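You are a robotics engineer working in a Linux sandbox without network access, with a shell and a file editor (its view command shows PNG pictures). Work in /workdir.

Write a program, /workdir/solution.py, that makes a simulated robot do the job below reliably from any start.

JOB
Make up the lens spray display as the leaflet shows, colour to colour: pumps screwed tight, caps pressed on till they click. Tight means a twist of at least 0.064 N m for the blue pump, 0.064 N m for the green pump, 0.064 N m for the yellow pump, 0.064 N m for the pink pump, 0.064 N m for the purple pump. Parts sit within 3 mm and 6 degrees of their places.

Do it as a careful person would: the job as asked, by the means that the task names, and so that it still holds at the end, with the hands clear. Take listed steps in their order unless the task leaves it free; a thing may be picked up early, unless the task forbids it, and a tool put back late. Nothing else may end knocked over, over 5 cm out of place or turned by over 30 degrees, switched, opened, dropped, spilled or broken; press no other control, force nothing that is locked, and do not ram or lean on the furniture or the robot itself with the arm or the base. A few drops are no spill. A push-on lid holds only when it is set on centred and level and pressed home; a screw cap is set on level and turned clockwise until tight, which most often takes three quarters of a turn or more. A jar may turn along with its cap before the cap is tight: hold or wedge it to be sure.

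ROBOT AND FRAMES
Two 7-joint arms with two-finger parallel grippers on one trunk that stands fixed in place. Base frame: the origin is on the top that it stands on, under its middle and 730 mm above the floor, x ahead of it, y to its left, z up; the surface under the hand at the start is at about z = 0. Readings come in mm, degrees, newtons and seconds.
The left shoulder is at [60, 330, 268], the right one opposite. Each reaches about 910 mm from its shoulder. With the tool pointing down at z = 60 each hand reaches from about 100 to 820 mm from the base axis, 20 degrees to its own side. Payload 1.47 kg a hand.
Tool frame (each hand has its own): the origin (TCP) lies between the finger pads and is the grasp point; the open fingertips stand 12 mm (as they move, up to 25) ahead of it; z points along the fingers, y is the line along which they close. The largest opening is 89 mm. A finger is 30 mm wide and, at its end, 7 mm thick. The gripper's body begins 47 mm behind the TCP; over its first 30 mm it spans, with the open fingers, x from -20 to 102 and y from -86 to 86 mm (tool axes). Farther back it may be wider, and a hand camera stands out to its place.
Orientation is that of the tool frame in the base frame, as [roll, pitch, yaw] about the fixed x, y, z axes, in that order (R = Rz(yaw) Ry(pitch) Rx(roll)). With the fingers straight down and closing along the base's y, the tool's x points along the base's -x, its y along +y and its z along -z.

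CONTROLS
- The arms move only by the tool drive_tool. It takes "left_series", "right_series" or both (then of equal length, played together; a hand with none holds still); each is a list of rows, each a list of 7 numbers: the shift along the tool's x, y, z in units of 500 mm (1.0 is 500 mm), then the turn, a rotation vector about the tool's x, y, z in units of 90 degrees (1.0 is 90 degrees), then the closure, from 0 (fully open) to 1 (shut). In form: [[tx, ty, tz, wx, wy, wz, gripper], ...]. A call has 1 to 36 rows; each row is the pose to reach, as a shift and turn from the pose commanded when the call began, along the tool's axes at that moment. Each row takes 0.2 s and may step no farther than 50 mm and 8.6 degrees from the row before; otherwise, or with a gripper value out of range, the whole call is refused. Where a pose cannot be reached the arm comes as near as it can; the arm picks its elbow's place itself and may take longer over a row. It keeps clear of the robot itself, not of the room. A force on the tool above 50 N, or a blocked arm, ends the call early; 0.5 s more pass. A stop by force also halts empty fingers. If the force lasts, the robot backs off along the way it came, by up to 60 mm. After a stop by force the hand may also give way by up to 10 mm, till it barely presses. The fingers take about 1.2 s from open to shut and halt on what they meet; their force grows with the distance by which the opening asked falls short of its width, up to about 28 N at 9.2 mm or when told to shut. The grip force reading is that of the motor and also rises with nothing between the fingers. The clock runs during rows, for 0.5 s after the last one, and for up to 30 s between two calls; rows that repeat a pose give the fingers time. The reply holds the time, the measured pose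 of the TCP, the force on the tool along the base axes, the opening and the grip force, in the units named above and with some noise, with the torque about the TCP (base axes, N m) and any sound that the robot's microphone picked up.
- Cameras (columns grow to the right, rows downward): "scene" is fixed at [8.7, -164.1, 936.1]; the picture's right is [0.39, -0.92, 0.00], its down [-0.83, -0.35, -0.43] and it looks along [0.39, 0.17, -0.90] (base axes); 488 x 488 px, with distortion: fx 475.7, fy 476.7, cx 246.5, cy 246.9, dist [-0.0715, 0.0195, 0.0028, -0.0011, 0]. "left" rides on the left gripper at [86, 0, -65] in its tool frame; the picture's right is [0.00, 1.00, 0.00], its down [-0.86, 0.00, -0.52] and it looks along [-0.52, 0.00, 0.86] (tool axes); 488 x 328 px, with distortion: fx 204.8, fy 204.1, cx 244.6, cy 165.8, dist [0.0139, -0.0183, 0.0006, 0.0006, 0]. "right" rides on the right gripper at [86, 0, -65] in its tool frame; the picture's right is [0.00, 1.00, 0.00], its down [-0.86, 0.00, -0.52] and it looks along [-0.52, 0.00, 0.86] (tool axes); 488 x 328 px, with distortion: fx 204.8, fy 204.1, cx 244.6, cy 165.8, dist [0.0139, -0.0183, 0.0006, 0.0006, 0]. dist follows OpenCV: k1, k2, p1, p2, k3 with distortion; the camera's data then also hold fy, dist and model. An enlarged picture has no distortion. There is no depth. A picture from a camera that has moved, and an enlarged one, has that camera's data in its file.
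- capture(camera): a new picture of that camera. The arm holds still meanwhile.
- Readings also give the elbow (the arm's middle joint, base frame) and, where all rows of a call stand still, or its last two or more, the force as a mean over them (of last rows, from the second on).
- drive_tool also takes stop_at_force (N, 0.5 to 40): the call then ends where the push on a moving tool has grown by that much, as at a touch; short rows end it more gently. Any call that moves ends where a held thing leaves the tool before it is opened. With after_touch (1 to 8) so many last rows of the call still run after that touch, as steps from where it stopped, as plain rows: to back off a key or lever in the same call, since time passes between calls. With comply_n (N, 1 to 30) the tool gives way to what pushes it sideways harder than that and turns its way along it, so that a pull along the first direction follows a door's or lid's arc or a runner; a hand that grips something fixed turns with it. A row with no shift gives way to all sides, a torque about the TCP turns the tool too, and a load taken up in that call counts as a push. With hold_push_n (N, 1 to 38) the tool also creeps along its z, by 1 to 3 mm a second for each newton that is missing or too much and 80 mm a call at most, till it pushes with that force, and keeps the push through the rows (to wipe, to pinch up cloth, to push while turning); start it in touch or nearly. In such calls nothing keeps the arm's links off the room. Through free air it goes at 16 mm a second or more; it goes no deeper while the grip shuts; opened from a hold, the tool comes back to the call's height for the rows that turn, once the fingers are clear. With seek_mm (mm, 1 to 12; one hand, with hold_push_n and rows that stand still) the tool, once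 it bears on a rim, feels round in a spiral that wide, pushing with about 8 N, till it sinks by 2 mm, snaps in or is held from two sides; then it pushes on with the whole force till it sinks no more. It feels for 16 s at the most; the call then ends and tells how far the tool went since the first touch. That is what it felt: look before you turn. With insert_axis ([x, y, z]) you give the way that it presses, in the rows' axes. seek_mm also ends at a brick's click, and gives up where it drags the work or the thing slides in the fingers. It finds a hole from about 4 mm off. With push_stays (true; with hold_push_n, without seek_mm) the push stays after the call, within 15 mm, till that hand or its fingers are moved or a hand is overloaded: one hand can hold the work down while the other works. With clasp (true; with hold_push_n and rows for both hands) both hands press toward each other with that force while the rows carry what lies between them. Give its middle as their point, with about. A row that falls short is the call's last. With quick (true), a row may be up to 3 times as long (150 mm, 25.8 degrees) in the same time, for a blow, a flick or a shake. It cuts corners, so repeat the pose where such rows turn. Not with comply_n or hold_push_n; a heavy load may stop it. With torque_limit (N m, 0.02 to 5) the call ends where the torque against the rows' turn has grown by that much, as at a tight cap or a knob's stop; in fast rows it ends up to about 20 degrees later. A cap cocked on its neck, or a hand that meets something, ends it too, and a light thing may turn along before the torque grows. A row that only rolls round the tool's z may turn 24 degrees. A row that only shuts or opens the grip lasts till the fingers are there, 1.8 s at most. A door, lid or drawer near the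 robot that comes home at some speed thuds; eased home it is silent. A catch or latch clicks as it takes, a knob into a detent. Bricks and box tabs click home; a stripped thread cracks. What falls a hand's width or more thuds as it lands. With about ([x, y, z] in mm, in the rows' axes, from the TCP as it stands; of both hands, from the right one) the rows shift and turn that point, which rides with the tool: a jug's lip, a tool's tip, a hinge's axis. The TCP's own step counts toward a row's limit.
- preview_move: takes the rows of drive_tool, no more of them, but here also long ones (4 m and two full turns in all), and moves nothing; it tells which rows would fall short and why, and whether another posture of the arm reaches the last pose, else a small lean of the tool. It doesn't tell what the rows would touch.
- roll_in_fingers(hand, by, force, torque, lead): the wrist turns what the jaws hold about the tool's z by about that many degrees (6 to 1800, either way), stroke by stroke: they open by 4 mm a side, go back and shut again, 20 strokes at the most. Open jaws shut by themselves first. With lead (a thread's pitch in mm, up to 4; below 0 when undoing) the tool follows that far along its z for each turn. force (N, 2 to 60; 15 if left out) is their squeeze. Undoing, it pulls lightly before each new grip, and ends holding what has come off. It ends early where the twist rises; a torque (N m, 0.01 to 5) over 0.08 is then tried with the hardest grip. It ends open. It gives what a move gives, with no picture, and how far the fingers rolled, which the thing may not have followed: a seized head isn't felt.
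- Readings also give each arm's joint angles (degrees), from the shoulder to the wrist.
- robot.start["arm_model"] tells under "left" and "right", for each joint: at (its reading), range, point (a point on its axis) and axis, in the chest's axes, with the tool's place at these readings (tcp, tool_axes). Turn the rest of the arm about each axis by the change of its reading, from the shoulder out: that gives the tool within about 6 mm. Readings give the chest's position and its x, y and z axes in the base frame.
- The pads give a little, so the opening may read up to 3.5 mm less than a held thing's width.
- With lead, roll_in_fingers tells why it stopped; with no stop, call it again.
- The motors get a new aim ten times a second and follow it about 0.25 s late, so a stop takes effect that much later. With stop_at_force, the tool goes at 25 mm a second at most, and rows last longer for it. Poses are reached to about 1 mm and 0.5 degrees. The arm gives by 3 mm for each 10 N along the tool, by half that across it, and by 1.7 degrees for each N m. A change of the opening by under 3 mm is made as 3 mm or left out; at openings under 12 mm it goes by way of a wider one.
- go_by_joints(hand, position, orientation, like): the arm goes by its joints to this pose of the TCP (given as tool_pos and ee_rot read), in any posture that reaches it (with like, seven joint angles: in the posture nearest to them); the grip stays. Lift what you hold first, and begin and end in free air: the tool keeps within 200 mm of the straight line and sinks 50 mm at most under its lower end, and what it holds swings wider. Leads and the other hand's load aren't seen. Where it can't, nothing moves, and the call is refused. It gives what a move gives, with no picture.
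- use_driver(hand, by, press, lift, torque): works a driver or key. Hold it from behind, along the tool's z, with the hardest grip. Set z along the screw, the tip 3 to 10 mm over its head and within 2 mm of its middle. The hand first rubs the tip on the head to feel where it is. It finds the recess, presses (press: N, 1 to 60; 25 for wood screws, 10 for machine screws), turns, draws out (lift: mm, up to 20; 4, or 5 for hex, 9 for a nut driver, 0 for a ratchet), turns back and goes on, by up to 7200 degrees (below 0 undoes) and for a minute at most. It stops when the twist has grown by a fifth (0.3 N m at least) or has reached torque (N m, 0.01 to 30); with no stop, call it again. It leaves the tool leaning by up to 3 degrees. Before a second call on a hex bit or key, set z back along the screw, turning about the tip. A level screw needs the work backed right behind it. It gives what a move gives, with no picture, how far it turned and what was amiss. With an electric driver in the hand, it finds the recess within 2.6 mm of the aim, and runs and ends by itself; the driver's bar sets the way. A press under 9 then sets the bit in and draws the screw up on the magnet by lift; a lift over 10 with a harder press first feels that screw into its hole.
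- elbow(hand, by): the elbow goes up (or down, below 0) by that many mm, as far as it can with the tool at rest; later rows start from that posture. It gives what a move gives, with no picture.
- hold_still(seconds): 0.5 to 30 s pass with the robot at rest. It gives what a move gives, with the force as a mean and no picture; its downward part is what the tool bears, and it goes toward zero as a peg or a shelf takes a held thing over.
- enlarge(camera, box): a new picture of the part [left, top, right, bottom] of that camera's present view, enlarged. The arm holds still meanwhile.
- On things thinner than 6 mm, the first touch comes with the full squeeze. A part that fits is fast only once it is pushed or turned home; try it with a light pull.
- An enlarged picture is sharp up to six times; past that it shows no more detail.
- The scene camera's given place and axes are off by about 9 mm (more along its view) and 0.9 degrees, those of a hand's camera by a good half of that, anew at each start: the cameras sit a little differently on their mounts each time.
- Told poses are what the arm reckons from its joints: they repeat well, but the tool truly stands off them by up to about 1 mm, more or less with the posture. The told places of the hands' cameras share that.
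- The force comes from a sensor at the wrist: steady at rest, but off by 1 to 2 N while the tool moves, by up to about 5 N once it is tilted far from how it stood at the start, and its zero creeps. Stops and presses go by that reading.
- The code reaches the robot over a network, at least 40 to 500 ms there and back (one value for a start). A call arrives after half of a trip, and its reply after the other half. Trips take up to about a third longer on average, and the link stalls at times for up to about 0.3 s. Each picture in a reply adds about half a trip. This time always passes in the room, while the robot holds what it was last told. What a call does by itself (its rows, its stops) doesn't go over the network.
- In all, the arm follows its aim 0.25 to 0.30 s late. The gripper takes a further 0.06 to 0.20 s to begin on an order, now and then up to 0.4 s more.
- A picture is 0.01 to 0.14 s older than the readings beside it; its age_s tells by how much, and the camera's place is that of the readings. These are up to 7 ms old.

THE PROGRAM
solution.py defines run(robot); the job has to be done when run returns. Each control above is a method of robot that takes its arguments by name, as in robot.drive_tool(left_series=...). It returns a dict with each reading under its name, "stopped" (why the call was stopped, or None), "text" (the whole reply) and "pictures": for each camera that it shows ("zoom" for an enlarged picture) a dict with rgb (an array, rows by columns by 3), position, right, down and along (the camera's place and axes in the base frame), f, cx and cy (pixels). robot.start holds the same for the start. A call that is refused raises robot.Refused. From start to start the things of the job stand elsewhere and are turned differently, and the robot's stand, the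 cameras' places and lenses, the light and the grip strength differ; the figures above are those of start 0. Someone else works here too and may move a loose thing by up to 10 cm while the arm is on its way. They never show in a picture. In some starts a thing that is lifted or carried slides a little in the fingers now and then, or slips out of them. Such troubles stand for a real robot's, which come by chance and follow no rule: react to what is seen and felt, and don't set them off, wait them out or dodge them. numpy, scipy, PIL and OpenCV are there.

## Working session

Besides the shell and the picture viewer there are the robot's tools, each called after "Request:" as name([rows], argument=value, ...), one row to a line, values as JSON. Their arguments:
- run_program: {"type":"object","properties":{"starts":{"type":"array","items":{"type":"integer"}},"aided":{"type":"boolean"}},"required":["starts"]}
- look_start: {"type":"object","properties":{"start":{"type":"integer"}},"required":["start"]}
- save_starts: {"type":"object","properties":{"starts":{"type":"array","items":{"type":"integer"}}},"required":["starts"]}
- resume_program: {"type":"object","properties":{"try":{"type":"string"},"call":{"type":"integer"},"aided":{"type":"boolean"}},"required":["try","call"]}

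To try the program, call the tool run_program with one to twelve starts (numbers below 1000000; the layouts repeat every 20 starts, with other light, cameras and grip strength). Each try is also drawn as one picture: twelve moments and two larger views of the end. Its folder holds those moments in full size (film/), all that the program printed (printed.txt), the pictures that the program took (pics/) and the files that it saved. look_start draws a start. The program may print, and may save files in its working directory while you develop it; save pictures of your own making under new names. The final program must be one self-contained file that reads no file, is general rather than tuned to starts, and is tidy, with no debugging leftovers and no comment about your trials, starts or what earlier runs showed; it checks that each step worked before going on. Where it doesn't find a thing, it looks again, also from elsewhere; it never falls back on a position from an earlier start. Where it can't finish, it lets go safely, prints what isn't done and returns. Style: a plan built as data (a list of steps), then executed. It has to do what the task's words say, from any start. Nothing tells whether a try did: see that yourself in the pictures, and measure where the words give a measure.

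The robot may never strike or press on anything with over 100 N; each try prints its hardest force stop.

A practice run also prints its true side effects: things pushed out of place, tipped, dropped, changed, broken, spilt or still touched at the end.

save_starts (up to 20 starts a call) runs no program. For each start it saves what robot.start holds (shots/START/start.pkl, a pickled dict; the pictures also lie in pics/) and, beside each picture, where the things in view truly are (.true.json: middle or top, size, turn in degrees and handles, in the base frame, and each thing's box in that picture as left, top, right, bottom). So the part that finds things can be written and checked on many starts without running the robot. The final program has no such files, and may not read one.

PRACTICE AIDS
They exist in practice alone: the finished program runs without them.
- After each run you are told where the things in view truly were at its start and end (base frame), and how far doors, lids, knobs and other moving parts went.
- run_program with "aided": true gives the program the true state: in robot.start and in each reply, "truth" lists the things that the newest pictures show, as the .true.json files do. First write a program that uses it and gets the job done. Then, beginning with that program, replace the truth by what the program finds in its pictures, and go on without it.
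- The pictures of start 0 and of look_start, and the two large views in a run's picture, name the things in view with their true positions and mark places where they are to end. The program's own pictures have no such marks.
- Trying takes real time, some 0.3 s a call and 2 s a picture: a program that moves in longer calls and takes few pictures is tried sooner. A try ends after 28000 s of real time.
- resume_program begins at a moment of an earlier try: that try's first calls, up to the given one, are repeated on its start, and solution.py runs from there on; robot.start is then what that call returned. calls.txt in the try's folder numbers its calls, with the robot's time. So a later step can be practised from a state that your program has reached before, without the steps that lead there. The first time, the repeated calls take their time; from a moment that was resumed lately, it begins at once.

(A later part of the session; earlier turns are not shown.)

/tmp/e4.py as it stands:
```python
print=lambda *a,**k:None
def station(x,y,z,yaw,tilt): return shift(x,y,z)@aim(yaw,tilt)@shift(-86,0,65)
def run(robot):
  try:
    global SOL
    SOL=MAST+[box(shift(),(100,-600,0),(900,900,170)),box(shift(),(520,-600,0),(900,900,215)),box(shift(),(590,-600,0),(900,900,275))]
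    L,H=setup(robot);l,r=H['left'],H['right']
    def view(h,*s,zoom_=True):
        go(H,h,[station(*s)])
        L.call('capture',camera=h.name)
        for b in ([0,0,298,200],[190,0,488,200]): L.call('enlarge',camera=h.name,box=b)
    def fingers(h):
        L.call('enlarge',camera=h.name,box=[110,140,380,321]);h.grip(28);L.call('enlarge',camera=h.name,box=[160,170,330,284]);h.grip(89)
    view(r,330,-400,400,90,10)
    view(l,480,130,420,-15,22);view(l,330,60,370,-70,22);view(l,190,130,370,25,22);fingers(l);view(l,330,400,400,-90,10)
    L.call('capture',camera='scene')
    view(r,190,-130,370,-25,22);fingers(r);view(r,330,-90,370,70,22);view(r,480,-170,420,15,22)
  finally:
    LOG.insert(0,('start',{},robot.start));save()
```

```bash
cd /workdir; ls; ls src dev runs | head -100; cat src/a_geometry.py
```

```text
dev
last.sh
mont.py
pics
runs
shots
solution.py
src
start0
truth.py
dev:
base.py
e1.py
e2.py
e3.py
e4.py
fake.py
fakeall.py
rect.py
t.py

runs:
002_start2
003_start2
004_start2
005_start2
006_start2
007_start2
008_start2
009_start2
010_start2
011_start2
012_start2
013_start2
014_start2
015_start2
016_start2
017_start2
018_start2
019_start2
020_start2
021_start2
022_start20
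022_start21
022_start23
022_start28
023_start22
023_start24
023_start25
023_start26
023_start27
023_start29
023_start30
023_start31
023_start32
023_start33
023_start34
023_start35
024_start36
024_start37
024_start38
024_start39

src:
a_geometry.py
b_motion.py
"""Makes up the lens spray display: bottles, pumps, caps and header card.

Lengths are in mm, angles in degrees, forces in N. A pose is a 4 x 4 matrix in the base frame.
"""
import re
from dataclasses import dataclass, field
from functools import lru_cache
from itertools import permutations, product

import cv2
import numpy as np
from scipy.ndimage import gaussian_filter1d, map_coordinates
from scipy.optimize import least_squares, linear_sum_assignment
from scipy.spatial.transform import Rotation

HANDS = ("left", "right")
COLOURS = ("blue", "green", "yellow", "pink", "purple")


class Trouble(Exception):
    """A step did not go as planned; it may be tried again."""


# ---------------------------------------------------------------- poses

def shift(x=0.0, y=0.0, z=0.0):
    pose = np.eye(4)
    pose[:3, 3] = x, y, z
    return pose


def turn(x=0.0, y=0.0, z=0.0):
    """The turn by a rotation vector."""
    pose = np.eye(4)
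    pose[:3, :3] = Rotation.from_rotvec([x, y, z], degrees=True).as_matrix()
    return pose


def inverse(pose):
    return np.linalg.inv(pose)


def apply(pose, points):
    return np.asarray(points, float) @ pose[:3, :3].T + pose[:3, 3]


def rotvec(pose):
    return Rotation.from_matrix(pose[..., :3, :3]).as_rotvec(degrees=True)


def norm(v):
    return np.linalg.norm(v, axis=-1)


def heading(v):
    return float(np.degrees(np.arctan2(v[1], v[0])))


def lean(pose):
    """How far the pose's z is from upright."""
    return float(np.degrees(np.arccos(np.clip(pose[2, 2], -1, 1))))


def wrap(angle, period=360.0):
    return (angle + period / 2) % period - period / 2


def flat(x, y, yaw=0.0, z=0.0):
    return shift(x, y, z) @ turn(z=yaw)


def between(a, b, part):
    """The pose that lies a part of the way from a to b."""
    step = inverse(a) @ b
    return a @ shift(*step[:3, 3] * part) @ turn(*rotvec(step) * part)


def aim(yaw=0.0, tilt=0.0):
    """Fingers down, camera looking toward yaw; tilt swings the fingers toward the camera's side."""
    return turn(z=yaw) @ turn(y=180 + tilt)


# ---------------------------------------------------------------- the arms

FULL_OPENING = 89.0
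FINGER_HALF_WIDTH = 16.0

# Spheres round the links of the outstretched arm: link, x, y, z from the shoulder, radius.
LINK_SPHERES = np.array(
    [(0, 0, 0, z, 50) for z in (-235, -195, -155, -115)]
    + [(1, 0, 0, z, 50) for z in (-75, -35, 0)]
    + [(2, 0, y, z, 48) for y, z in ((45, 0), (85, 0), (85, 55), (80, 110), (40, 110), (0, 110), (0, 155))]
    + [(3, x, 0, z, 48) for x, z in ((0, 200), (25, 245), (52, 293))]
    + [(4, x, y, z, 45) for x, y, z in ((52, -45, 293), (52, -85, 293), (15, -85, 335), (-25, -80, 380),
                                       (-25, -40, 380), (-25, 0, 380), (-25, 0, 425))]
    + [(5, -25, y, z, r) for y, z, r in ((0, 470, 42), (-25, 515, 38), (-60, 550, 34), (-70, 590, 34), (-60, 635, 42))]
    + [(6, x, 0, z, 43) for x, z in ((-25, 635), (-65, 635), (-101, 610), (-101, 650), (-101, 690))]
    + [(7, -101, 0, 730, 42)], float)


def fingertip(width):
    """How far the fingertips stand ahead of the TCP at this opening."""
    return float(np.sqrt(55.0 ** 2 - (width / 2 - 8.9) ** 2) - 30.0)


@lru_cache(maxsize=None)
def hand_spheres(width):
    """Spheres that fill the gripper at this opening: x, y, z in the tool frame, radius."""
    tip, pad = fingertip(width), width / 2
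    knuckle = np.array([pad + 11, tip - 46])
    elbow = np.array([np.interp(width, (0, 40, 89), (40, 61, 78)), np.interp(width, (0, 40, 89), (-46, -48, -65))])
    half = [(x, pad + 3.5, tip - z, 3.5) for x in np.linspace(-12.5, 12.5, 5) for z in (3.5, 9, 16, 24, 32, 39)]
    half += [(x, pad + 9, tip - z, 4.5) for x in (-4, 4) for z in (13, 21, 29, 37)]
    half += [(x, *knuckle, 8) for x in (-8, 8)]
    half += [(0, *(knuckle + (elbow - knuckle) * k), 9) for k in (0.33, 0.66, 1.0)]
    half += [(0, (elbow[0] + 50) / 2, elbow[1] - 14, 10), (0, 33, -66, 23), (0, 28, -95, 29), (0, 15, -125, 36)]
    half += [(-45, 7, z, 17) for z in (-88, -108)]
    middle = [(0, 0, -66, 23), (0, 0, -95, 29), (91, 0, -79, 24), (50, 0, -110, 9), (66, 0, -100, 9)]
    return np.array(half + [(x, -y, z, r) for x, y, z, r in half] + middle, float)


class Arm:
    """Forward and inverse kinematics of one arm, for many postures at once."""

    def __init__(self, model, chest):
        axes = np.array(model["axis"]) @ chest[:3, :3].T
        axes /= norm(axes)[:, None]
        points = apply(chest, model["point"])
        self.set_joints(axes, points)
        upright = self.links(-np.array([model["at"]]))[0]
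        tool = chest @ shift(*model["tcp"])
        tool[:3, :3] = Rotation.from_matrix(chest[:3, :3] @ np.transpose(model["tool_axes"])).as_matrix()
        self.tool_upright = upright[7] @ tool
        self.set_joints(np.einsum("jab,jb->ja", upright[:7, :3, :3], axes),
                        np.array([apply(link, point) for link, point in zip(upright, points)]))
        self.low, self.high = np.transpose(model["range"])
        self.shoulder = self.points[0]
        self.side = np.sign(self.shoulder[1] - chest[1, 3])
        self.sphere_link = LINK_SPHERES[:, 0].astype(int)
        self.sphere_centres = self.shoulder + LINK_SPHERES[:, 1:4] * (1, -self.side, 1) @ chest[:3, :3].T

    def set_joints(self, axes, points):
        self.axes, self.points = axes, points
        self.twists = np.zeros((7, 4, 4))
        self.twists[:, :3, :3] = np.cross(np.eye(3), axes[:, None])
        self.twists[:, :3, 3] = np.cross(points, axes)

    def links(self, joints):
        """For each posture, how the base and the seven links have moved from the outstretched arm."""
        angles = np.radians(joints)[..., None, None]
        steps = np.eye(4) + np.sin(angles) * self.twists + (1 - np.cos(angles)) * (self.twists @ self.twists)
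        chain = [np.broadcast_to(np.eye(4), (len(joints), 4, 4))]
        for j in range(7):
            chain.append(chain[-1] @ steps[:, j])
        return np.stack(chain, 1)

    def tool(self, joints):
        return self.links(joints)[:, 7] @ self.tool_upright

    def spheres(self, joints):
        """The centres of the link spheres, and the tool's pose, for each posture."""
        links = self.links(joints)
        moved = links[:, self.sphere_link]
        centres = np.einsum("nsab,sb->nsa", moved[..., :3, :3], self.sphere_centres) + moved[..., :3, 3]
        return centres, links[:, 7] @ self.tool_upright

    def slack(self, joints):
        """How far each posture is from the nearest end of a joint's range."""
        return np.minimum(joints - self.low, self.high - joints).min(-1)

    def solve(self, poses, seeds, rounds=40, ease=0.0):
        """Postures near the seeds that reach the poses, and which of them do. Ease leads off the joints' ends."""
        joints = np.array(seeds, float)
        middle, span = (self.low + self.high) / 2, (self.high - self.low) / 2
        for k in range(rounds + 1):
            links = self.links(joints)
            tool = links[:, 7] @ self.tool_upright
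            error = np.c_[(poses[..., :3, 3] - tool[:, :3, 3]) / 300,
                          np.radians(rotvec(poses[..., :3, :3] @ tool[:, :3, :3].transpose(0, 2, 1)))]
            if k == rounds:
                return joints, norm(error) < 2e-3
            axes = np.einsum("njab,jb->nja", links[:, :7, :3, :3], self.axes)
            points = np.einsum("njab,jb->nja", links[:, :7, :3, :3], self.points) + links[:, :7, :3, 3]
            jacobian = np.concatenate([np.cross(axes, tool[:, None, :3, 3] - points) / 300, axes], 2)
            pull = -ease * ((joints - middle) / span) ** 5 * (k < rounds - 6)
            error -= np.einsum("nja,nj->na", jacobian, pull)
            gram = jacobian.transpose(0, 2, 1) @ jacobian + 1e-3 * np.eye(6)
            step = np.degrees((jacobian @ np.linalg.solve(gram, error[..., None]))[..., 0] + pull)
            step /= np.maximum(1, abs(step).max(1) / 25)[:, None]
            joints = np.clip(joints + step, self.low + 2, self.high - 2)
```

```bash
cd /workdir; cat src/b_motion.py; cat dev/t.py; cat dev/rect.py; cat dev/e4.py
```

```text
# ---------------------------------------------------------------- keeping clear

LINK_MARGIN = 8.0
TRAVEL_MARGIN = 14.0
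JOINT_SLACK = 8.0
MOST_LEAN_OF_BOTTLE = 25.0


def box(pose, low, high):
    """A solid: the frame of its middle, and its half sizes."""
    low, high = np.array(low, float), np.array(high, float)
    return pose @ shift(*(low + high) / 2), (high - low) / 2


# The camera mast on the trunk.
MAST = [box(shift(), (-45, -45, 0), (45, 45, 90)), box(shift(), (-135, -27, 70), (78, 27, 118)),
        box(shift(-25, 0, 110) @ turn(y=-14), (-32, -18, 0), (32, 18, 900))]


class Space:
    """The room as one arm meets it, with a given opening and load."""

    def __init__(self, arm, solids, other_arm, width, load=None):
        self.arm, self.other_arm = arm, other_arm
        self.frames = np.array([inverse(pose) for pose, _ in solids])
        self.halves = np.array([half for _, half in solids])
        reach = np.array([abs(pose[:3, :3]) @ half for pose, half in solids])
        middles = np.array([pose[:3, 3] for pose, _ in solids])
        self.lows, self.highs = middles - reach, middles + reach
        self.hand = hand_spheres(round(width))
        if load is not None:
            self.hand = np.vstack([self.hand, load])
        self.bulky = (self.hand[:, 3] > 8) | (np.arange(len(self.hand)) % 7 == 0)

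    def room_gap(self, centres, radii):
        """For each set of spheres, the least gap to the table and the solids; 40 stands for ample."""
        points, radii = centres.reshape(-1, 3), np.tile(radii, len(centres))
        gaps = np.minimum(points[:, 2] - radii, 40.0)
        low, high = points - radii[:, None] - 40, points + radii[:, None] + 40
        for k in np.flatnonzero(((self.lows < high.max(0)) & (self.highs > low.min(0))).all(1)):
            near = np.flatnonzero((low[:, 2] < self.highs[k, 2]) & (high[:, 1] > self.lows[k, 1])
                                  & (low[:, 1] < self.highs[k, 1]) & (high[:, 0] > self.lows[k, 0])
                                  & (low[:, 0] < self.highs[k, 0]))
            out = abs(apply(self.frames[k], points[near])) - self.halves[k]
            distance = norm(np.maximum(out, 0)) + np.minimum(out.max(1), 0)
            gaps[near] = np.minimum(gaps[near], distance - radii[near])
        return gaps.reshape(len(centres), -1).min(1)

    @staticmethod
    def sphere_gap(a, a_radii, b, b_radii):
        square = (a * a).sum(-1)[..., None] + (b * b).sum(-1)[..., None, :] - 2 * a @ np.swapaxes(b, -1, -2)
        return (np.sqrt(np.maximum(square, 0)) - a_radii[:, None] - b_radii).min((-1, -2))

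    def hand_centres(self, poses):
        return self.hand[:, :3] @ poses[:, :3, :3].transpose(0, 2, 1) + poses[:, None, :3, 3]

    def hand_gap(self, poses):
        centres = self.hand_centres(np.asarray(poses))
        to_other = self.sphere_gap(centres[:, self.bulky], self.hand[self.bulky, 3],
                                   self.other_arm[:, :3], self.other_arm[:, 3])
        return np.minimum(self.room_gap(centres, self.hand[:, 3]), to_other - LINK_MARGIN)

    def link_gap(self, joints):
        """The least gap of the links to the room, to the other arm and to their own arm, less a margin."""
        centres, tool = self.arm.spheres(joints)
        link, radii = self.arm.sphere_link, LINK_SPHERES[:, 4]
        moving, outer, inner = link >= 2, link >= 6, link <= 3
        hand, hand_radii = self.hand_centres(tool)[:, self.bulky], self.hand[self.bulky, 3]
        forearm = (link == 4) | (link == 5)
        return np.min([
            self.room_gap(centres[:, moving], radii[moving]) - LINK_MARGIN,
            self.sphere_gap(centres[:, moving], radii[moving], self.other_arm[:, :3], self.other_arm[:, 3]) - 20,
            self.sphere_gap(centres[:, outer], radii[outer], centres[:, inner], radii[inner]),
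            self.sphere_gap(centres[:, forearm], radii[forearm], centres[:, link <= 1], radii[link <= 1]),
            self.sphere_gap(centres[:, link == 5], radii[link == 5], centres[:, link == 2], radii[link == 2]) + 10,
            self.sphere_gap(hand, hand_radii, centres[:, link <= 5], radii[link <= 5]) - LINK_MARGIN], 0)

    def follow(self, joints, poses):
        """Leads postures along straight moves through the poses: where they end, and their least slack."""
        slack = self.arm.slack(joints)
        for a, b in zip(poses, poses[1:]):
            step = inverse(a) @ b
            parts = int(max(norm(step[:3, 3]) / 35, norm(rotvec(step)) / 20)) + 1
            for k in range(1, parts + 1):
                if not (slack > 0).any():
                    return joints, slack
                before = joints
                joints, reached = self.arm.solve(between(a, b, k / parts), joints, rounds=4)
                smooth = abs(joints - before).max(1) < 32
                slack = np.where(reached & smooth & (self.link_gap(joints) > 0),
                                 np.minimum(slack, self.arm.slack(joints)), -1)
        return joints, slack

    def postures(self, poses, near):
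        """Postures at the first pose from which the arm can go straight through the others, best first."""
        natural = np.array([[50, -20, -20, 120, -10, 75, 0], [75, -35, -50, 125, -25, 85, 0],
                            [10, -20, 25, 125, 10, 75, 0], [40, 20, 0, 90, 0, 70, 0],
                            [100, -50, -75, 130, -50, 90, 0], [-20, -55, 65, 135, 45, 90, 0],
                            [50, -10, -20, 130, -70, 50, 0], [50, -10, 0, 130, 70, 50, 0],
                            [0, -60, 0, 150, 0, 100, 0], [95, 20, -10, 100, 0, 70, 0]], float)
        seeds = np.vstack([near, near] + [natural + (0, 0, 0, 0, 0, 0, roll) for roll in (-120, 0, 120)])
        seeds[1, 6] *= -1
        joints, reached = self.arm.solve(poses[0], seeds, rounds=28, ease=0.12)
        joints = joints[reached]
        if len(joints):
            joints = joints[self.link_gap(joints) > 4]
        if not len(joints):
            return joints
        _, slack = self.follow(joints, poses)
        odd = (abs(joints - natural[0]) * (0.5, 0.6, 0.6, 0.3, 0.6, 0.3, 0.1)).sum(1)
        cost = odd + 0.25 * abs(joints - near).max(1) + 4 * np.maximum(0, 30 - slack)
        good = slack > JOINT_SLACK
        return joints[good][np.argsort(cost[good])]

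    def route(self, start, goal, rng, upright=None):
        """Postures between which the joints can go straight from start to goal, or None.

        Upright is a direction in the tool frame that has to keep pointing up."""
        arm = self.arm
        ends = np.array([start, goal])
        margin = min(TRAVEL_MARGIN, 0.7 * self.hand_gap(arm.tool(ends)).min() - 0.5)
        link_margin = min(0.0, self.link_gap(ends).min() - 2)

        def clear(joints):
            tool = arm.tool(joints)
            far = np.minimum(*(norm(tool[:, :3, 3] - end[:3, 3]) for end in arm.tool(ends)))
            good = self.hand_gap(tool) > np.minimum(TRAVEL_MARGIN, margin + 0.15 * far)
            if upright is not None:
                good &= tool[:, 2, :3] @ upright > np.cos(np.radians(MOST_LEAN_OF_BOTTLE))
            return good & (self.link_gap(joints) > link_margin)

        def free(a, b):
            line = np.linspace(a, b, int(abs(b - a).max() / 1.5) + 3)[1:-1]
            return all(clear(line[k::4]).all() for k in (2, 0, 1, 3) if len(line[k::4]))

        nodes, known = ends, {}
        for spread in (None, 0, 15, 35, 60):
            if spread is not None:
                parts = np.r_[0, 0, 0, 1, 1, 1, rng.random(24)][:, None]
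                seeds = start + (goal - start) * parts + rng.normal(0, 1, (30, 7)) * spread
                poses = arm.tool(seeds)
                poses[:, 2, 3] = np.maximum(poses[:, 2, 3], ends_height := arm.tool(ends)[:, 2, 3].min())
                poses[:, 2, 3] += np.tile([40, 100, 190], 10) * (poses[:, 2, 3] < ends_height + 250)
                if upright is not None:
                    for pose in poses:
                        right = Rotation.align_vectors([0, 0, 1], pose[:3, :3] @ upright)[0]
                        pose[:3, :3] = right.as_matrix() @ pose[:3, :3]
                more, reached = arm.solve(poses, seeds, rounds=12)
                nodes = np.vstack([nodes, more[reached & clear(more)]])
            for _ in range(40):
                path = self.shortest(nodes, known)
                if path is None:
                    break
                for i, j in zip(path, path[1:]):
                    if (i, j) not in known:
                        known[i, j] = known[j, i] = free(nodes[i], nodes[j])
                if all(known[edge] for edge in zip(path, path[1:])):
                    return nodes[path]
        return None

    @staticmethod
    def shortest(nodes, known):
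        """The shortest way from node 0 to node 1 over edges not known to be blocked."""
        cost = norm((nodes[:, None] - nodes) * (1, 1, 1, 1, 0.7, 0.7, 0.4)) + 25
        for edge, is_free in known.items():
            cost[edge] = cost[edge] * 0.8 if is_free else np.inf
        total = np.r_[0, np.full(len(nodes) - 1, np.inf)]
        came = np.zeros(len(nodes), int)
        for _ in range(5):
            offer = total[:, None] + cost
            came = np.where(offer.min(0) < total, offer.argmin(0), came)
            total = np.minimum(total, offer.min(0))
        if not np.isfinite(total[1]):
            return None
        path = [1]
        while path[0]:
            path.insert(0, came[path[0]])
        return path


# ---------------------------------------------------------------- moving

class Link:
    """The line to the robot; it keeps the newest readings."""

    def __init__(self, robot):
        self.robot, self.reading = robot, robot.start

    def call(self, control, **arguments):
        try:
            reply = getattr(self.robot, control)(**arguments)
        except self.robot.Refused as why:
            raise Trouble(f"{control} was refused: {why}") from None
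        if "left_tool_pos" in reply:
            self.reading = reply
        return reply


class Hand:
    """One arm with its gripper: readings and plain moves."""

    def __init__(self, link, name):
        start = link.robot.start
        chest = shift(*start["chest position"])
        chest[:3, :3] = np.transpose(start["chest axes"])
        self.link, self.name = link, name
        self.arm = Arm(start["arm_model"][name], chest)
        self.ordered = self.pose
        self.closure = float(np.clip(1 - self.width / FULL_OPENING, 0, 1))

    def read(self, what):
        return np.array(self.link.reading[f"{self.name}_{what}"], float)

    @property
    def pose(self):
        pose = shift(*self.read("tool_pos"))
        pose[:3, :3] = Rotation.from_euler("xyz", self.read("ee_rot"), degrees=True).as_matrix()
        return pose

    @property
    def joints(self):
        return self.read("joint angles")

    @property
    def width(self):
        return float(self.read("gripper_width"))

    @property
    def force(self):
        return self.read("contact_force")

    def spheres(self):
        centres, tool = self.arm.spheres(self.joints[None])
        hand = hand_spheres(round(self.width))
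        hand = hand[(hand[:, 3] > 8) | (np.arange(len(hand)) % 5 == 0)]
        return np.r_[np.c_[centres[0], LINK_SPHERES[:, 4]], np.c_[apply(tool[0], hand[:, :3]), hand[:, 3] + 4]]

    def drive(self, poses, **options):
        """Plays the poses as rows."""
        steps = inverse(self.ordered) @ np.array(poses)
        rows = np.c_[steps[:, :3, 3] / 500, rotvec(steps) / 90, np.full(len(steps), self.closure)]
        reply = self.link.call("drive_tool", **{f"{self.name}_series": rows.tolist()}, **options)
        error = inverse(self.pose) @ poses[-1]
        astray = norm(error[:3, 3]) > 2.5 or norm(rotvec(error)) > 1.5
        self.ordered = self.pose if reply["stopped"] or astray else poses[-1]
        return reply

    def line(self, goal, pace=30.0, turn_pace=7.0, rest=0, **options):
        """Goes straight to the goal, pace mm a row, and rests there for so many rows."""
        step = inverse(self.ordered) @ goal
        count = int(min(36 - rest, max(norm(step[:3, 3]) / pace, norm(rotvec(step)) / turn_pace) + 1))
        poses = [between(self.ordered, goal, k / count) for k in range(1, count + 1)]
        return self.drive(poses + [goal] * rest, **options)

    def grip(self, width):
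        self.closure = float(np.clip(1 - width / FULL_OPENING, 0, 1))
        return self.drive([self.ordered])

    def swing(self, joints):
        """Goes to a posture by the joints; where that is refused, by rows along the same way."""
        pose = self.arm.tool(joints[None])[0]
        angles = Rotation.from_matrix(pose[:3, :3]).as_euler("xyz", degrees=True)
        try:
            reply = self.link.call("go_by_joints", hand=self.name, position=pose[:3, 3].tolist(),
                                   orientation=angles.tolist(), like=joints.tolist())
            self.ordered = self.pose if reply["stopped"] else pose
        except Trouble:
            way = self.arm.tool(np.linspace(self.joints, joints, 200))
            steps = inverse(way[:-1]) @ way[1:]
            rows = np.cumsum(np.maximum(norm(steps[:, :3, 3]) / 30, norm(rotvec(steps)) / 6))
            way = [*way[1:][np.diff(rows.astype(int), prepend=0) > 0], pose]
            for first in range(0, len(way), 36):
                reply = self.drive(way[first:first + 36])
                if reply["stopped"]:
                    break
        return reply

import pickle,time
np.set_printoptions(precision=2,suppress=True,linewidth=200)
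LOG=[]
_call=Link.call
def call(self,control,**k):
    r=_call(self,control,**k);LOG.append((control,k,r));return r
Link.call=call
def say(h,tag=''):
    r=h.link.reading;e=inverse(h.ordered)@h.pose
    print(tag,r['t'],h.pose[:3,3],'err',h.pose[:3,3]-h.ordered[:3,3],rotvec(e),'w',h.width,h.read('gripper_force'),'F',h.force,'M',h.read('moment'),'j7',h.joints[6],[l for l in r['text'].split('\n') if not l.startswith(('left_','right_','chest','t:')) and 'joints allow' not in l])
def T(r): return {t['name']:t for t in r.get('truth',[])}
def show(L,*names):
    t=T(L.call('capture',camera='scene'))
    for n in names: print('   ',{k:v for k,v in t.get(n,{}).items() if k!='size'})
    return t
def zoom(h,X,half):
    T_=h.pose; c=apply(T_,[86,0,-65]); ax=np.array([[0,1,0],[-.856,0,-.517],[-.517,0,.856]])@T_[:3,:3].T
    v=ax@(np.array(X)-c); u=205*v[0]/v[2]+244; w=205*v[1]/v[2]+164; hw=half*205/v[2]; hh=hw*328/488
    return h.link.call('enlarge',camera=h.name,box=[int(x) for x in [max(0,u-hw),max(0,w-hh),min(488,u+hw),min(328,w+hh)]])
SOL=MAST+[box(shift(),(290,-160,0),(500,320,90)),box(shift(),(228,-257,0),(432,-246,165)),box(shift(),(540,-300,0),(750,700,270))]
def go(H,h,poses,width=None):
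    o=[x for x in H.values() if x is not h][0]
    S=Space(h.arm,SOL,o.spheres(),h.width);t0=time.time()
    P=S.postures(poses,h.joints);t1=time.time()
    for q in P:
        path=S.route(h.joints,q,np.random.default_rng(0))
        if path is not None: break
    print('plan',len(P),len(path),t1-t0,time.time()-t1)
    for q in path[1:]:
        h.swing(q);print('   like',q,'got',h.joints-q);say(h,'swing')
def setup(robot):
    if 'arm_model' not in robot.start: robot.start['arm_model']=ARM
    L=Link(robot);H={n:Hand(L,n) for n in HANDS}
    for h in H.values():
        if h.read('gripper_force')>10: h.closure=1.
    return L,H
def save(): pickle.dump(LOG,open('log.pkl','wb'))
ARM= {'left': {'at': [39.92, -11.06, -13.02, 121.09, -2.63, 69.72, -151.94], 'range': [[-175.0, 175.0], [-116.0, 118.0], [-175.0, 175.0], [-3.0, 181.0], [-175.0, 175.0], [-95.0, 178.0], [-175.0, 175.0]], 'point': [[60.0, 330.0, 0.0], [60.0, 330.0, 0.0], [16.9, 366.1, 287.6], [63.0, 342.9, 297.4], [371.9, 182.4, 251.3], [371.9, 182.4, 251.3], [438.9, 146.6, 154.3]], 'axis': [[0.0, 0.0, -1.0], [0.6417, 0.7669, 0.0], [0.1471, -0.1231, -0.9814], [0.4557, 0.8891, -0.0432], [-0.8278, 0.4411, 0.3467], [0.4702, 0.8825, -0.0001], [0.0001, 0.0001, 1.0]], 'slides': [False, False, False, False, False, False, False], 'tcp': [438.9, 146.6, 4.5], 'tool_axes': [[-1.0, -0.0002, 0.0001], [-0.0002, 1.0, -0.0001], [-0.0001, -0.0001, -1.0]]}, 'right': {'at': [77.16, -37.65, -45.55, 126.29, -26.12, 82.85, -138.27], 'range': [[-175.0, 175.0], [-116.0, 118.0], [-175.0, 175.0], [-3.0, 181.0], [-175.0, 175.0], [-95.0, 178.0], [-175.0, 175.0]], 'point': [[60.0, -330.0, 0.0], [60.0, -330.0, 0.0], [20.2, -504.5, 232.0], [63.2, -484.4, 254.5], [346.0, -277.9, 281.1], [346.0, -277.9, 281.1], [402.8, -227.4, 184.2]], 'axis': [[0.0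, 0.0, 1.0], [-0.975, 0.2222, 0.0], [-0.1357, -0.5955, 0.7918], [-0.5571, 0.7067, 0.436], [0.7407, 0.6603, -0.124], [-0.6656, 0.7464, -0.0008], [0.001, -0.0003, -1.0]], 'slides': [False, False, False, False, False, False, False], 'tcp': [403.0, -227.4, 34.4], 'tool_axes': [[-1.0, 0.0001, -0.001], [0.0001, 1.0, -0.0003], [0.001, -0.0003, -1.0]]}}
import numpy as np,cv2,pickle
from scipy.spatial.transform import Rotation as Rot
def proj(P,X):
    X=np.asarray(X,float);v=(X-P['position'])@np.array([P['right'],P['down'],P['along']]).T
    x=v[...,0]/v[...,2];y=v[...,1]/v[...,2]
    if 'dist' in P:
        k1,k2,p1,p2,k3=P['dist'];r2=x*x+y*y;k=1+k1*r2+k2*r2*r2
        x,y=x*k+2*p1*x*y+p2*(r2+2*x*x),y*k+p1*(r2+2*y*y)+2*p2*x*y
    return np.stack([P['f']*x+P['cx'],P.get('fy',P['f'])*y+P['cy']],-1)
def rect(P,o,a,b,ra,rb,s=3,grid=10,gain=1.5):
    A,Bb=np.meshgrid(np.arange(ra[0],ra[1],1/s),np.arange(rb[0],rb[1],1/s))
    uv=proj(P,np.array(o)+A[...,None]*np.array(a)+Bb[...,None]*np.array(b)).astype(np.float32)
    im=cv2.remap(P['rgb'],uv[...,0],uv[...,1],cv2.INTER_CUBIC)
    im=np.clip(255*(im/255.)**(1/gain),0,255).astype(np.uint8)
    ov=im.copy()
    for v in range(int(np.ceil(ra[0]/grid))*grid,int(ra[1]),grid):
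        x=int(round((v-ra[0])*s));cv2.line(ov,(x,0),(x,im.shape[0]),(255,0,0) if v%(5*grid)==0 else (255,255,0),1)
    for v in range(int(np.ceil(rb[0]/grid))*grid,int(rb[1]),grid):
        x=int(round((v-rb[0])*s));cv2.line(ov,(0,x),(im.shape[1],x),(255,0,0) if v%(5*grid)==0 else (255,255,0),1)
    im=cv2.addWeighted(im,.7,ov,.3,0)
    for v in range(int(np.ceil(ra[0]/grid/5))*grid*5,int(ra[1]),grid*5): cv2.putText(im,str(v),(int((v-ra[0])*s),12),0,.45,(255,255,255),1)
    for v in range(int(np.ceil(rb[0]/grid/5))*grid*5,int(rb[1]),grid*5): cv2.putText(im,str(v),(0,int((v-rb[0])*s)),0,.45,(255,255,255),1)
    return im
def pics(d):
    out=[];last=None
    for n,k,r in pickle.load(open(d+'/log.pkl','rb')):
        if 'left_tool_pos' in r: last=r
        for c,P in r.get('pictures',{}).items(): out.append((k.get('camera'),P,last,r))
    return out
def pose(r,h): return np.array(r[h+'_tool_pos']),Rot.from_euler('xyz',r[h+'_ee_rot'],degrees=True).as_matrix()
def station(x,y,z,yaw,tilt): return shift(x,y,z)@aim(yaw,tilt)@shift(-86,0,65)
def run(robot):
  try:
    global SOL
    SOL=MAST+[box(shift(),(100,-600,0),(900,900,170)),box(shift(),(520,-600,0),(900,900,215)),box(shift(),(590,-600,0),(900,900,275))]
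    L,H=setup(robot);l,r=H['left'],H['right']
    def view(h,*s,zoom_=True):
        go(H,h,[station(*s)])
        L.call('capture',camera=h.name)
        for b in ([0,0,298,200],[190,0,488,200]): L.call('enlarge',camera=h.name,box=b)
    def fingers(h):
        L.call('enlarge',camera=h.name,box=[110,140,380,321]);h.grip(28);L.call('enlarge',camera=h.name,box=[160,170,330,284]);h.grip(89)
    view(r,330,-400,400,90,10)
    view(l,480,130,420,-15,22);view(l,330,60,370,-70,22);view(l,190,130,370,25,22);fingers(l);view(l,330,400,400,-90,10)
    L.call('capture',camera='scene')
    view(r,190,-130,370,-25,22);fingers(r);view(r,330,-90,370,70,22);view(r,480,-170,420,15,22)
  finally:
    LOG.insert(0,('start',{},robot.start));save()
```

```bash
cd /workdir; cat /tmp/b.py; cat dev/e2.py; cat mont.py truth.py; ls runs/022_start20 runs/022_start20/pics
```

```text
import sys;sys.path.insert(0,'dev');sys.path.insert(0,'.')
from rect import *;from mont import mont;from PIL import Image
from scipy.optimize import least_squares
from scipy.ndimage import map_coordinates,gaussian_filter1d
np.set_printoptions(precision=2,suppress=True,linewidth=200)
L=pics('runs/005_start2')
def cor(P,r,h,x):
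    p,R=pose(r,h);Q=dict(P);D=R@Rot.from_rotvec(x[3:6],degrees=True).as_matrix()@R.T
    Q['position']=P['position']+R@x[:3]
    for k in('right','down','along'):Q[k]=D@P[k]
    return Q
def rectpts(cx,cy,a,b,na,nb):
    P=[];T=[]
    for s in(-1,1):
        for t in np.linspace(-.75,.75,na): P.append([cx+t*a,cy+s*b]);T.append([1,0])
        for t in np.linspace(-.6,.6,nb): P.append([cx+s*a,cy+t*b]);T.append([0,1])
    return np.array(P),np.array(T)
# block frame: x along the row, y toward slot
def model(d):
    pa,pb,py,sa,sb,sy,ta,tb,ty,pitch=d
    parts=[rectpts(pitch*k,py,pa,pb,5,5) for k in range(-2,3)]+[rectpts(0,sy,sa,sb,20,1)]+[rectpts(pitch*k,ty,ta,tb,4,1) for k in range(-2,3)]
    P=np.vstack([p for p,t in parts]);T=np.vstack([t for p,t in parts])
    return np.c_[P,np.full(len(P),28.)],np.c_[T,np.zeros(len(P))]
def world(P,b):
    R=Rot.from_euler('z',b[2],degrees=True).as_matrix();return P@R.T+[b[0],b[1],0]
cal={}
for h,idx,x0 in (('left',range(6),[0,7,-2,-.13,-.98,-.19]),('right',range(16,22),[-2,.7,3,.14,-1.1,.28])):
    x=np.array(x0+[330,-30,-90]+[14.3,14.3,-12,101,2.1,26.5,14.5,4.5,-33.5,50])
    for it,rng in enumerate((7,5,3,2,2,2)):
        obs=[]
        P,T=model(x[9:])
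        for i in idx:
            Q=cor(L[i][1],L[i][2],h,x);u=proj(Q,world(P,x[6:9]));t=proj(Q,world(P+T,x[6:9]))-u;n=np.c_[-t[:,1],t[:,0]];n/=np.linalg.norm(n,axis=1)[:,None]
            s=np.arange(-rng-2,rng+2.01,.25);S=u[:,None]+s[None,:,None]*n[:,None]
            v=np.stack([map_coordinates(Q['rgb'][...,c].astype(float),[S[...,1],S[...,0]],order=1) for c in range(3)],-1)
            g=np.linalg.norm(gaussian_filter1d(v,2.5,axis=1,order=1),axis=2)[:,8:-8];k=g.argmax(1)
            ok=(k>0)&(k<g.shape[1]-1)&(u[:,0]>8)&(u[:,0]<480)&(u[:,1]>8)&(u[:,1]<320);k=np.clip(k,1,g.shape[1]-2);r=np.arange(len(k))
            off=s[8:-8][k]+.25*.5*(g[r,k-1]-g[r,k+1])/(g[r,k-1]-2*g[r,k]+g[r,k+1]-1e-9)
            obs.append((i,ok,u+off[:,None]*n,n))
        def f(y):
            P,T=model(y[9:]);W=world(P,y[6:9])
            return np.concatenate([((proj(cor(L[i][1],L[i][2],h,y),W)-u)*n).sum(1)[ok] for i,ok,u,n in obs]+[(y[-1:]-50)*100,(y[9:]-x[9:])*(100 if it<2 else 0),[(y[11]+12)*100]])
        s=least_squares(f,x,loss='soft_l1',f_scale=.3);x=s.x
    print(h,x[:9],x[9:],np.median(abs(s.fun)));cal[h]=x
    for i,ok,u,n in obs:
        W=world(model(x[9:])[0],x[6:9])
        s=least_squares(lambda y:((proj(cor(L[i][1],L[i][2],h,x),W+y)-u)*n).sum(1)[ok],[0,0,0],loss='soft_l1',f_scale=.3);print('  view',i,s.x,np.median(abs(s.fun)))
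pickle.dump(cal,open('/tmp/cal.pkl','wb'))
C=lambda i:cor(L[i][1],L[i][2],L[i][0],cal[L[i][0]])
a=rect(C(0),[330,-30,28],[0,1,0],[1,0,0],(-140,0),(-45,45),8,grid=2,gain=1.8)
c=rect(C(11),[234,-15,11.5],[1,0,0],[0,-1,0],(-50,50),(-16,16),12,grid=2,gain=1.5)
mont([Image.fromarray(i) for i in (a,c)],'pics/a.png',1)
def run(robot):
  try:
    L,H=setup(robot);l,h=H['left'],H['right']
    go(H,h,[shift(250,-400,330)@aim(0)])
    G=shift(108,142,62)@aim(-88,20)
    go(H,l,[shift(z=130)@G,G]);l.grip(50);l.line(G,rest=1);l.grip(0);say(l,'grip');l.line(shift(z=130)@G)
    N=np.array([318,20,85.])
    P=shift(318,20,70)@aim(-90,20)
    go(H,l,[shift(z=120)@P,P]);l.line(shift(z=26)@P,rest=1);l.line(shift(z=-5)@P,stop_at_force=5);say(l,'seat');l.grip(45);l.line(shift(z=130)@P)
    go(H,l,[shift(300,380,350)@aim(0)])
    th=50; g=shift(8,0,-25+6.5)
    G=flat(171.3,-240.3,77,11.7)@shift(x=20.25)@aim(0,th)@g
    go(H,h,[shift(z=150)@G,G]);h.grip(40);h.line(shift(z=30)@G);h.line(G,rest=1);h.grip(0);say(h,'pump');h.line(shift(z=200)@G)
    P=shift(*N)@shift(z=13)@aim(30,th-90)@g
    up=lambda d:shift(z=d)@P
    go(H,h,[up(90),P])
    h.line(up(56),rest=1);say(h,'56')
    h.line(up(5),stop_at_force=3);say(h,'5')
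    h.line(up(-12),pace=2,stop_at_force=3);say(h,'-10')
    t=lambda:show(L,'green pump','green bottle','counter block')
    t()
    h.grip(34);say(h,'open')
    h.line(shift(z=20)@h.ordered@shift(z=-50))
    Q=shift(N[0],N[1],102.5)@aim(0)
    go(H,h,[shift(z=80)@Q,Q])
    zoom(h,N,50);t()
    h.line(Q,stop_at_force=4);say(h,'down')
    zoom(h,N,50)
    for i in range(2):
        r=L.call('roll_in_fingers',hand='right',by=540,force=15,torque=.07,lead=3);say(h,'roll');print(r['text']);h.ordered=h.pose
        t()
    zoom(h,N,50)
  finally: save()
import sys
from PIL import Image
def mont(files,out,cols=3,scale=1):
    ims=[Image.open(f).convert('RGB') if isinstance(f,str) else f for f in files]
    w=max(i.size[0] for i in ims);h=max(i.size[1] for i in ims)
    rows=(len(ims)+cols-1)//cols
    W=Image.new('RGB',(w*cols,h*rows))
    for k,i in enumerate(ims): W.paste(i,((k%cols)*w,(k//cols)*h))
    if scale!=1: W=W.resize((int(W.size[0]*scale),int(W.size[1]*scale)),Image.LANCZOS)
    W.save(out)
if __name__=='__main__':
    mont(sys.argv[4:],sys.argv[1],int(sys.argv[2]),float(sys.argv[3]))
import json,pickle,glob
def truth(n):
    d={}
    for f in glob.glob(f'shots/{n}/pics/*.true.json'):
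        for t in json.load(open(f))['things']: d[t['name']]=t
    return d
if __name__=='__main__':
  for n in range(20):
    d=truth(n); s=pickle.load(open(f'shots/{n}/start.pkl','rb'))
    print('---',n,s['left_tool_pos'],s['right_tool_pos'],s['chest position'], s['pictures']['scene']['position'])
    print('; '.join(f"{k}:{[int(x) for x in t['centre']]} y{t['yaw']:.0f} t{t['tilt']}"+(str(t['size']) if 'block' in k or 'card' in k or k=='blue bottle' else '') for k,t in sorted(d.items(),key=lambda kv:kv[0].split()[::-1])))
runs/022_start20:
calls.txt
film
film.png
log.pkl
pics
printed.txt
solution.py

runs/022_start20/pics:
000_left.json
000_left.png
000_right.json
000_right.png
000_scene.json
000_scene.png
003_right.json
003_right.png
004_zoom.json
004_zoom.png
005_zoom.json
005_zoom.png
007_left.json
007_left.png
008_zoom.json
008_zoom.png
009_zoom.json
009_zoom.png
013_left.json
013_left.png
014_zoom.json
014_zoom.png
015_zoom.json
015_zoom.png
018_left.json
018_left.png
019_zoom.json
019_zoom.png
020_zoom.json
020_zoom.png
021_zoom.json
021_zoom.png
023_zoom.json
023_zoom.png
028_left.json
028_left.png
029_zoom.json
029_zoom.png
030_zoom.json
030_zoom.png
031_scene.json
031_scene.png
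034_right.json
034_right.png
035_zoom.json
035_zoom.png
036_zoom.json
036_zoom.png
037_zoom.json
037_zoom.png
039_zoom.json
039_zoom.png
044_right.json
044_right.png
045_zoom.json
045_zoom.png
046_zoom.json
046_zoom.png
048_right.json
048_right.png
049_zoom.json
049_zoom.png
050_zoom.json
050_zoom.png
```

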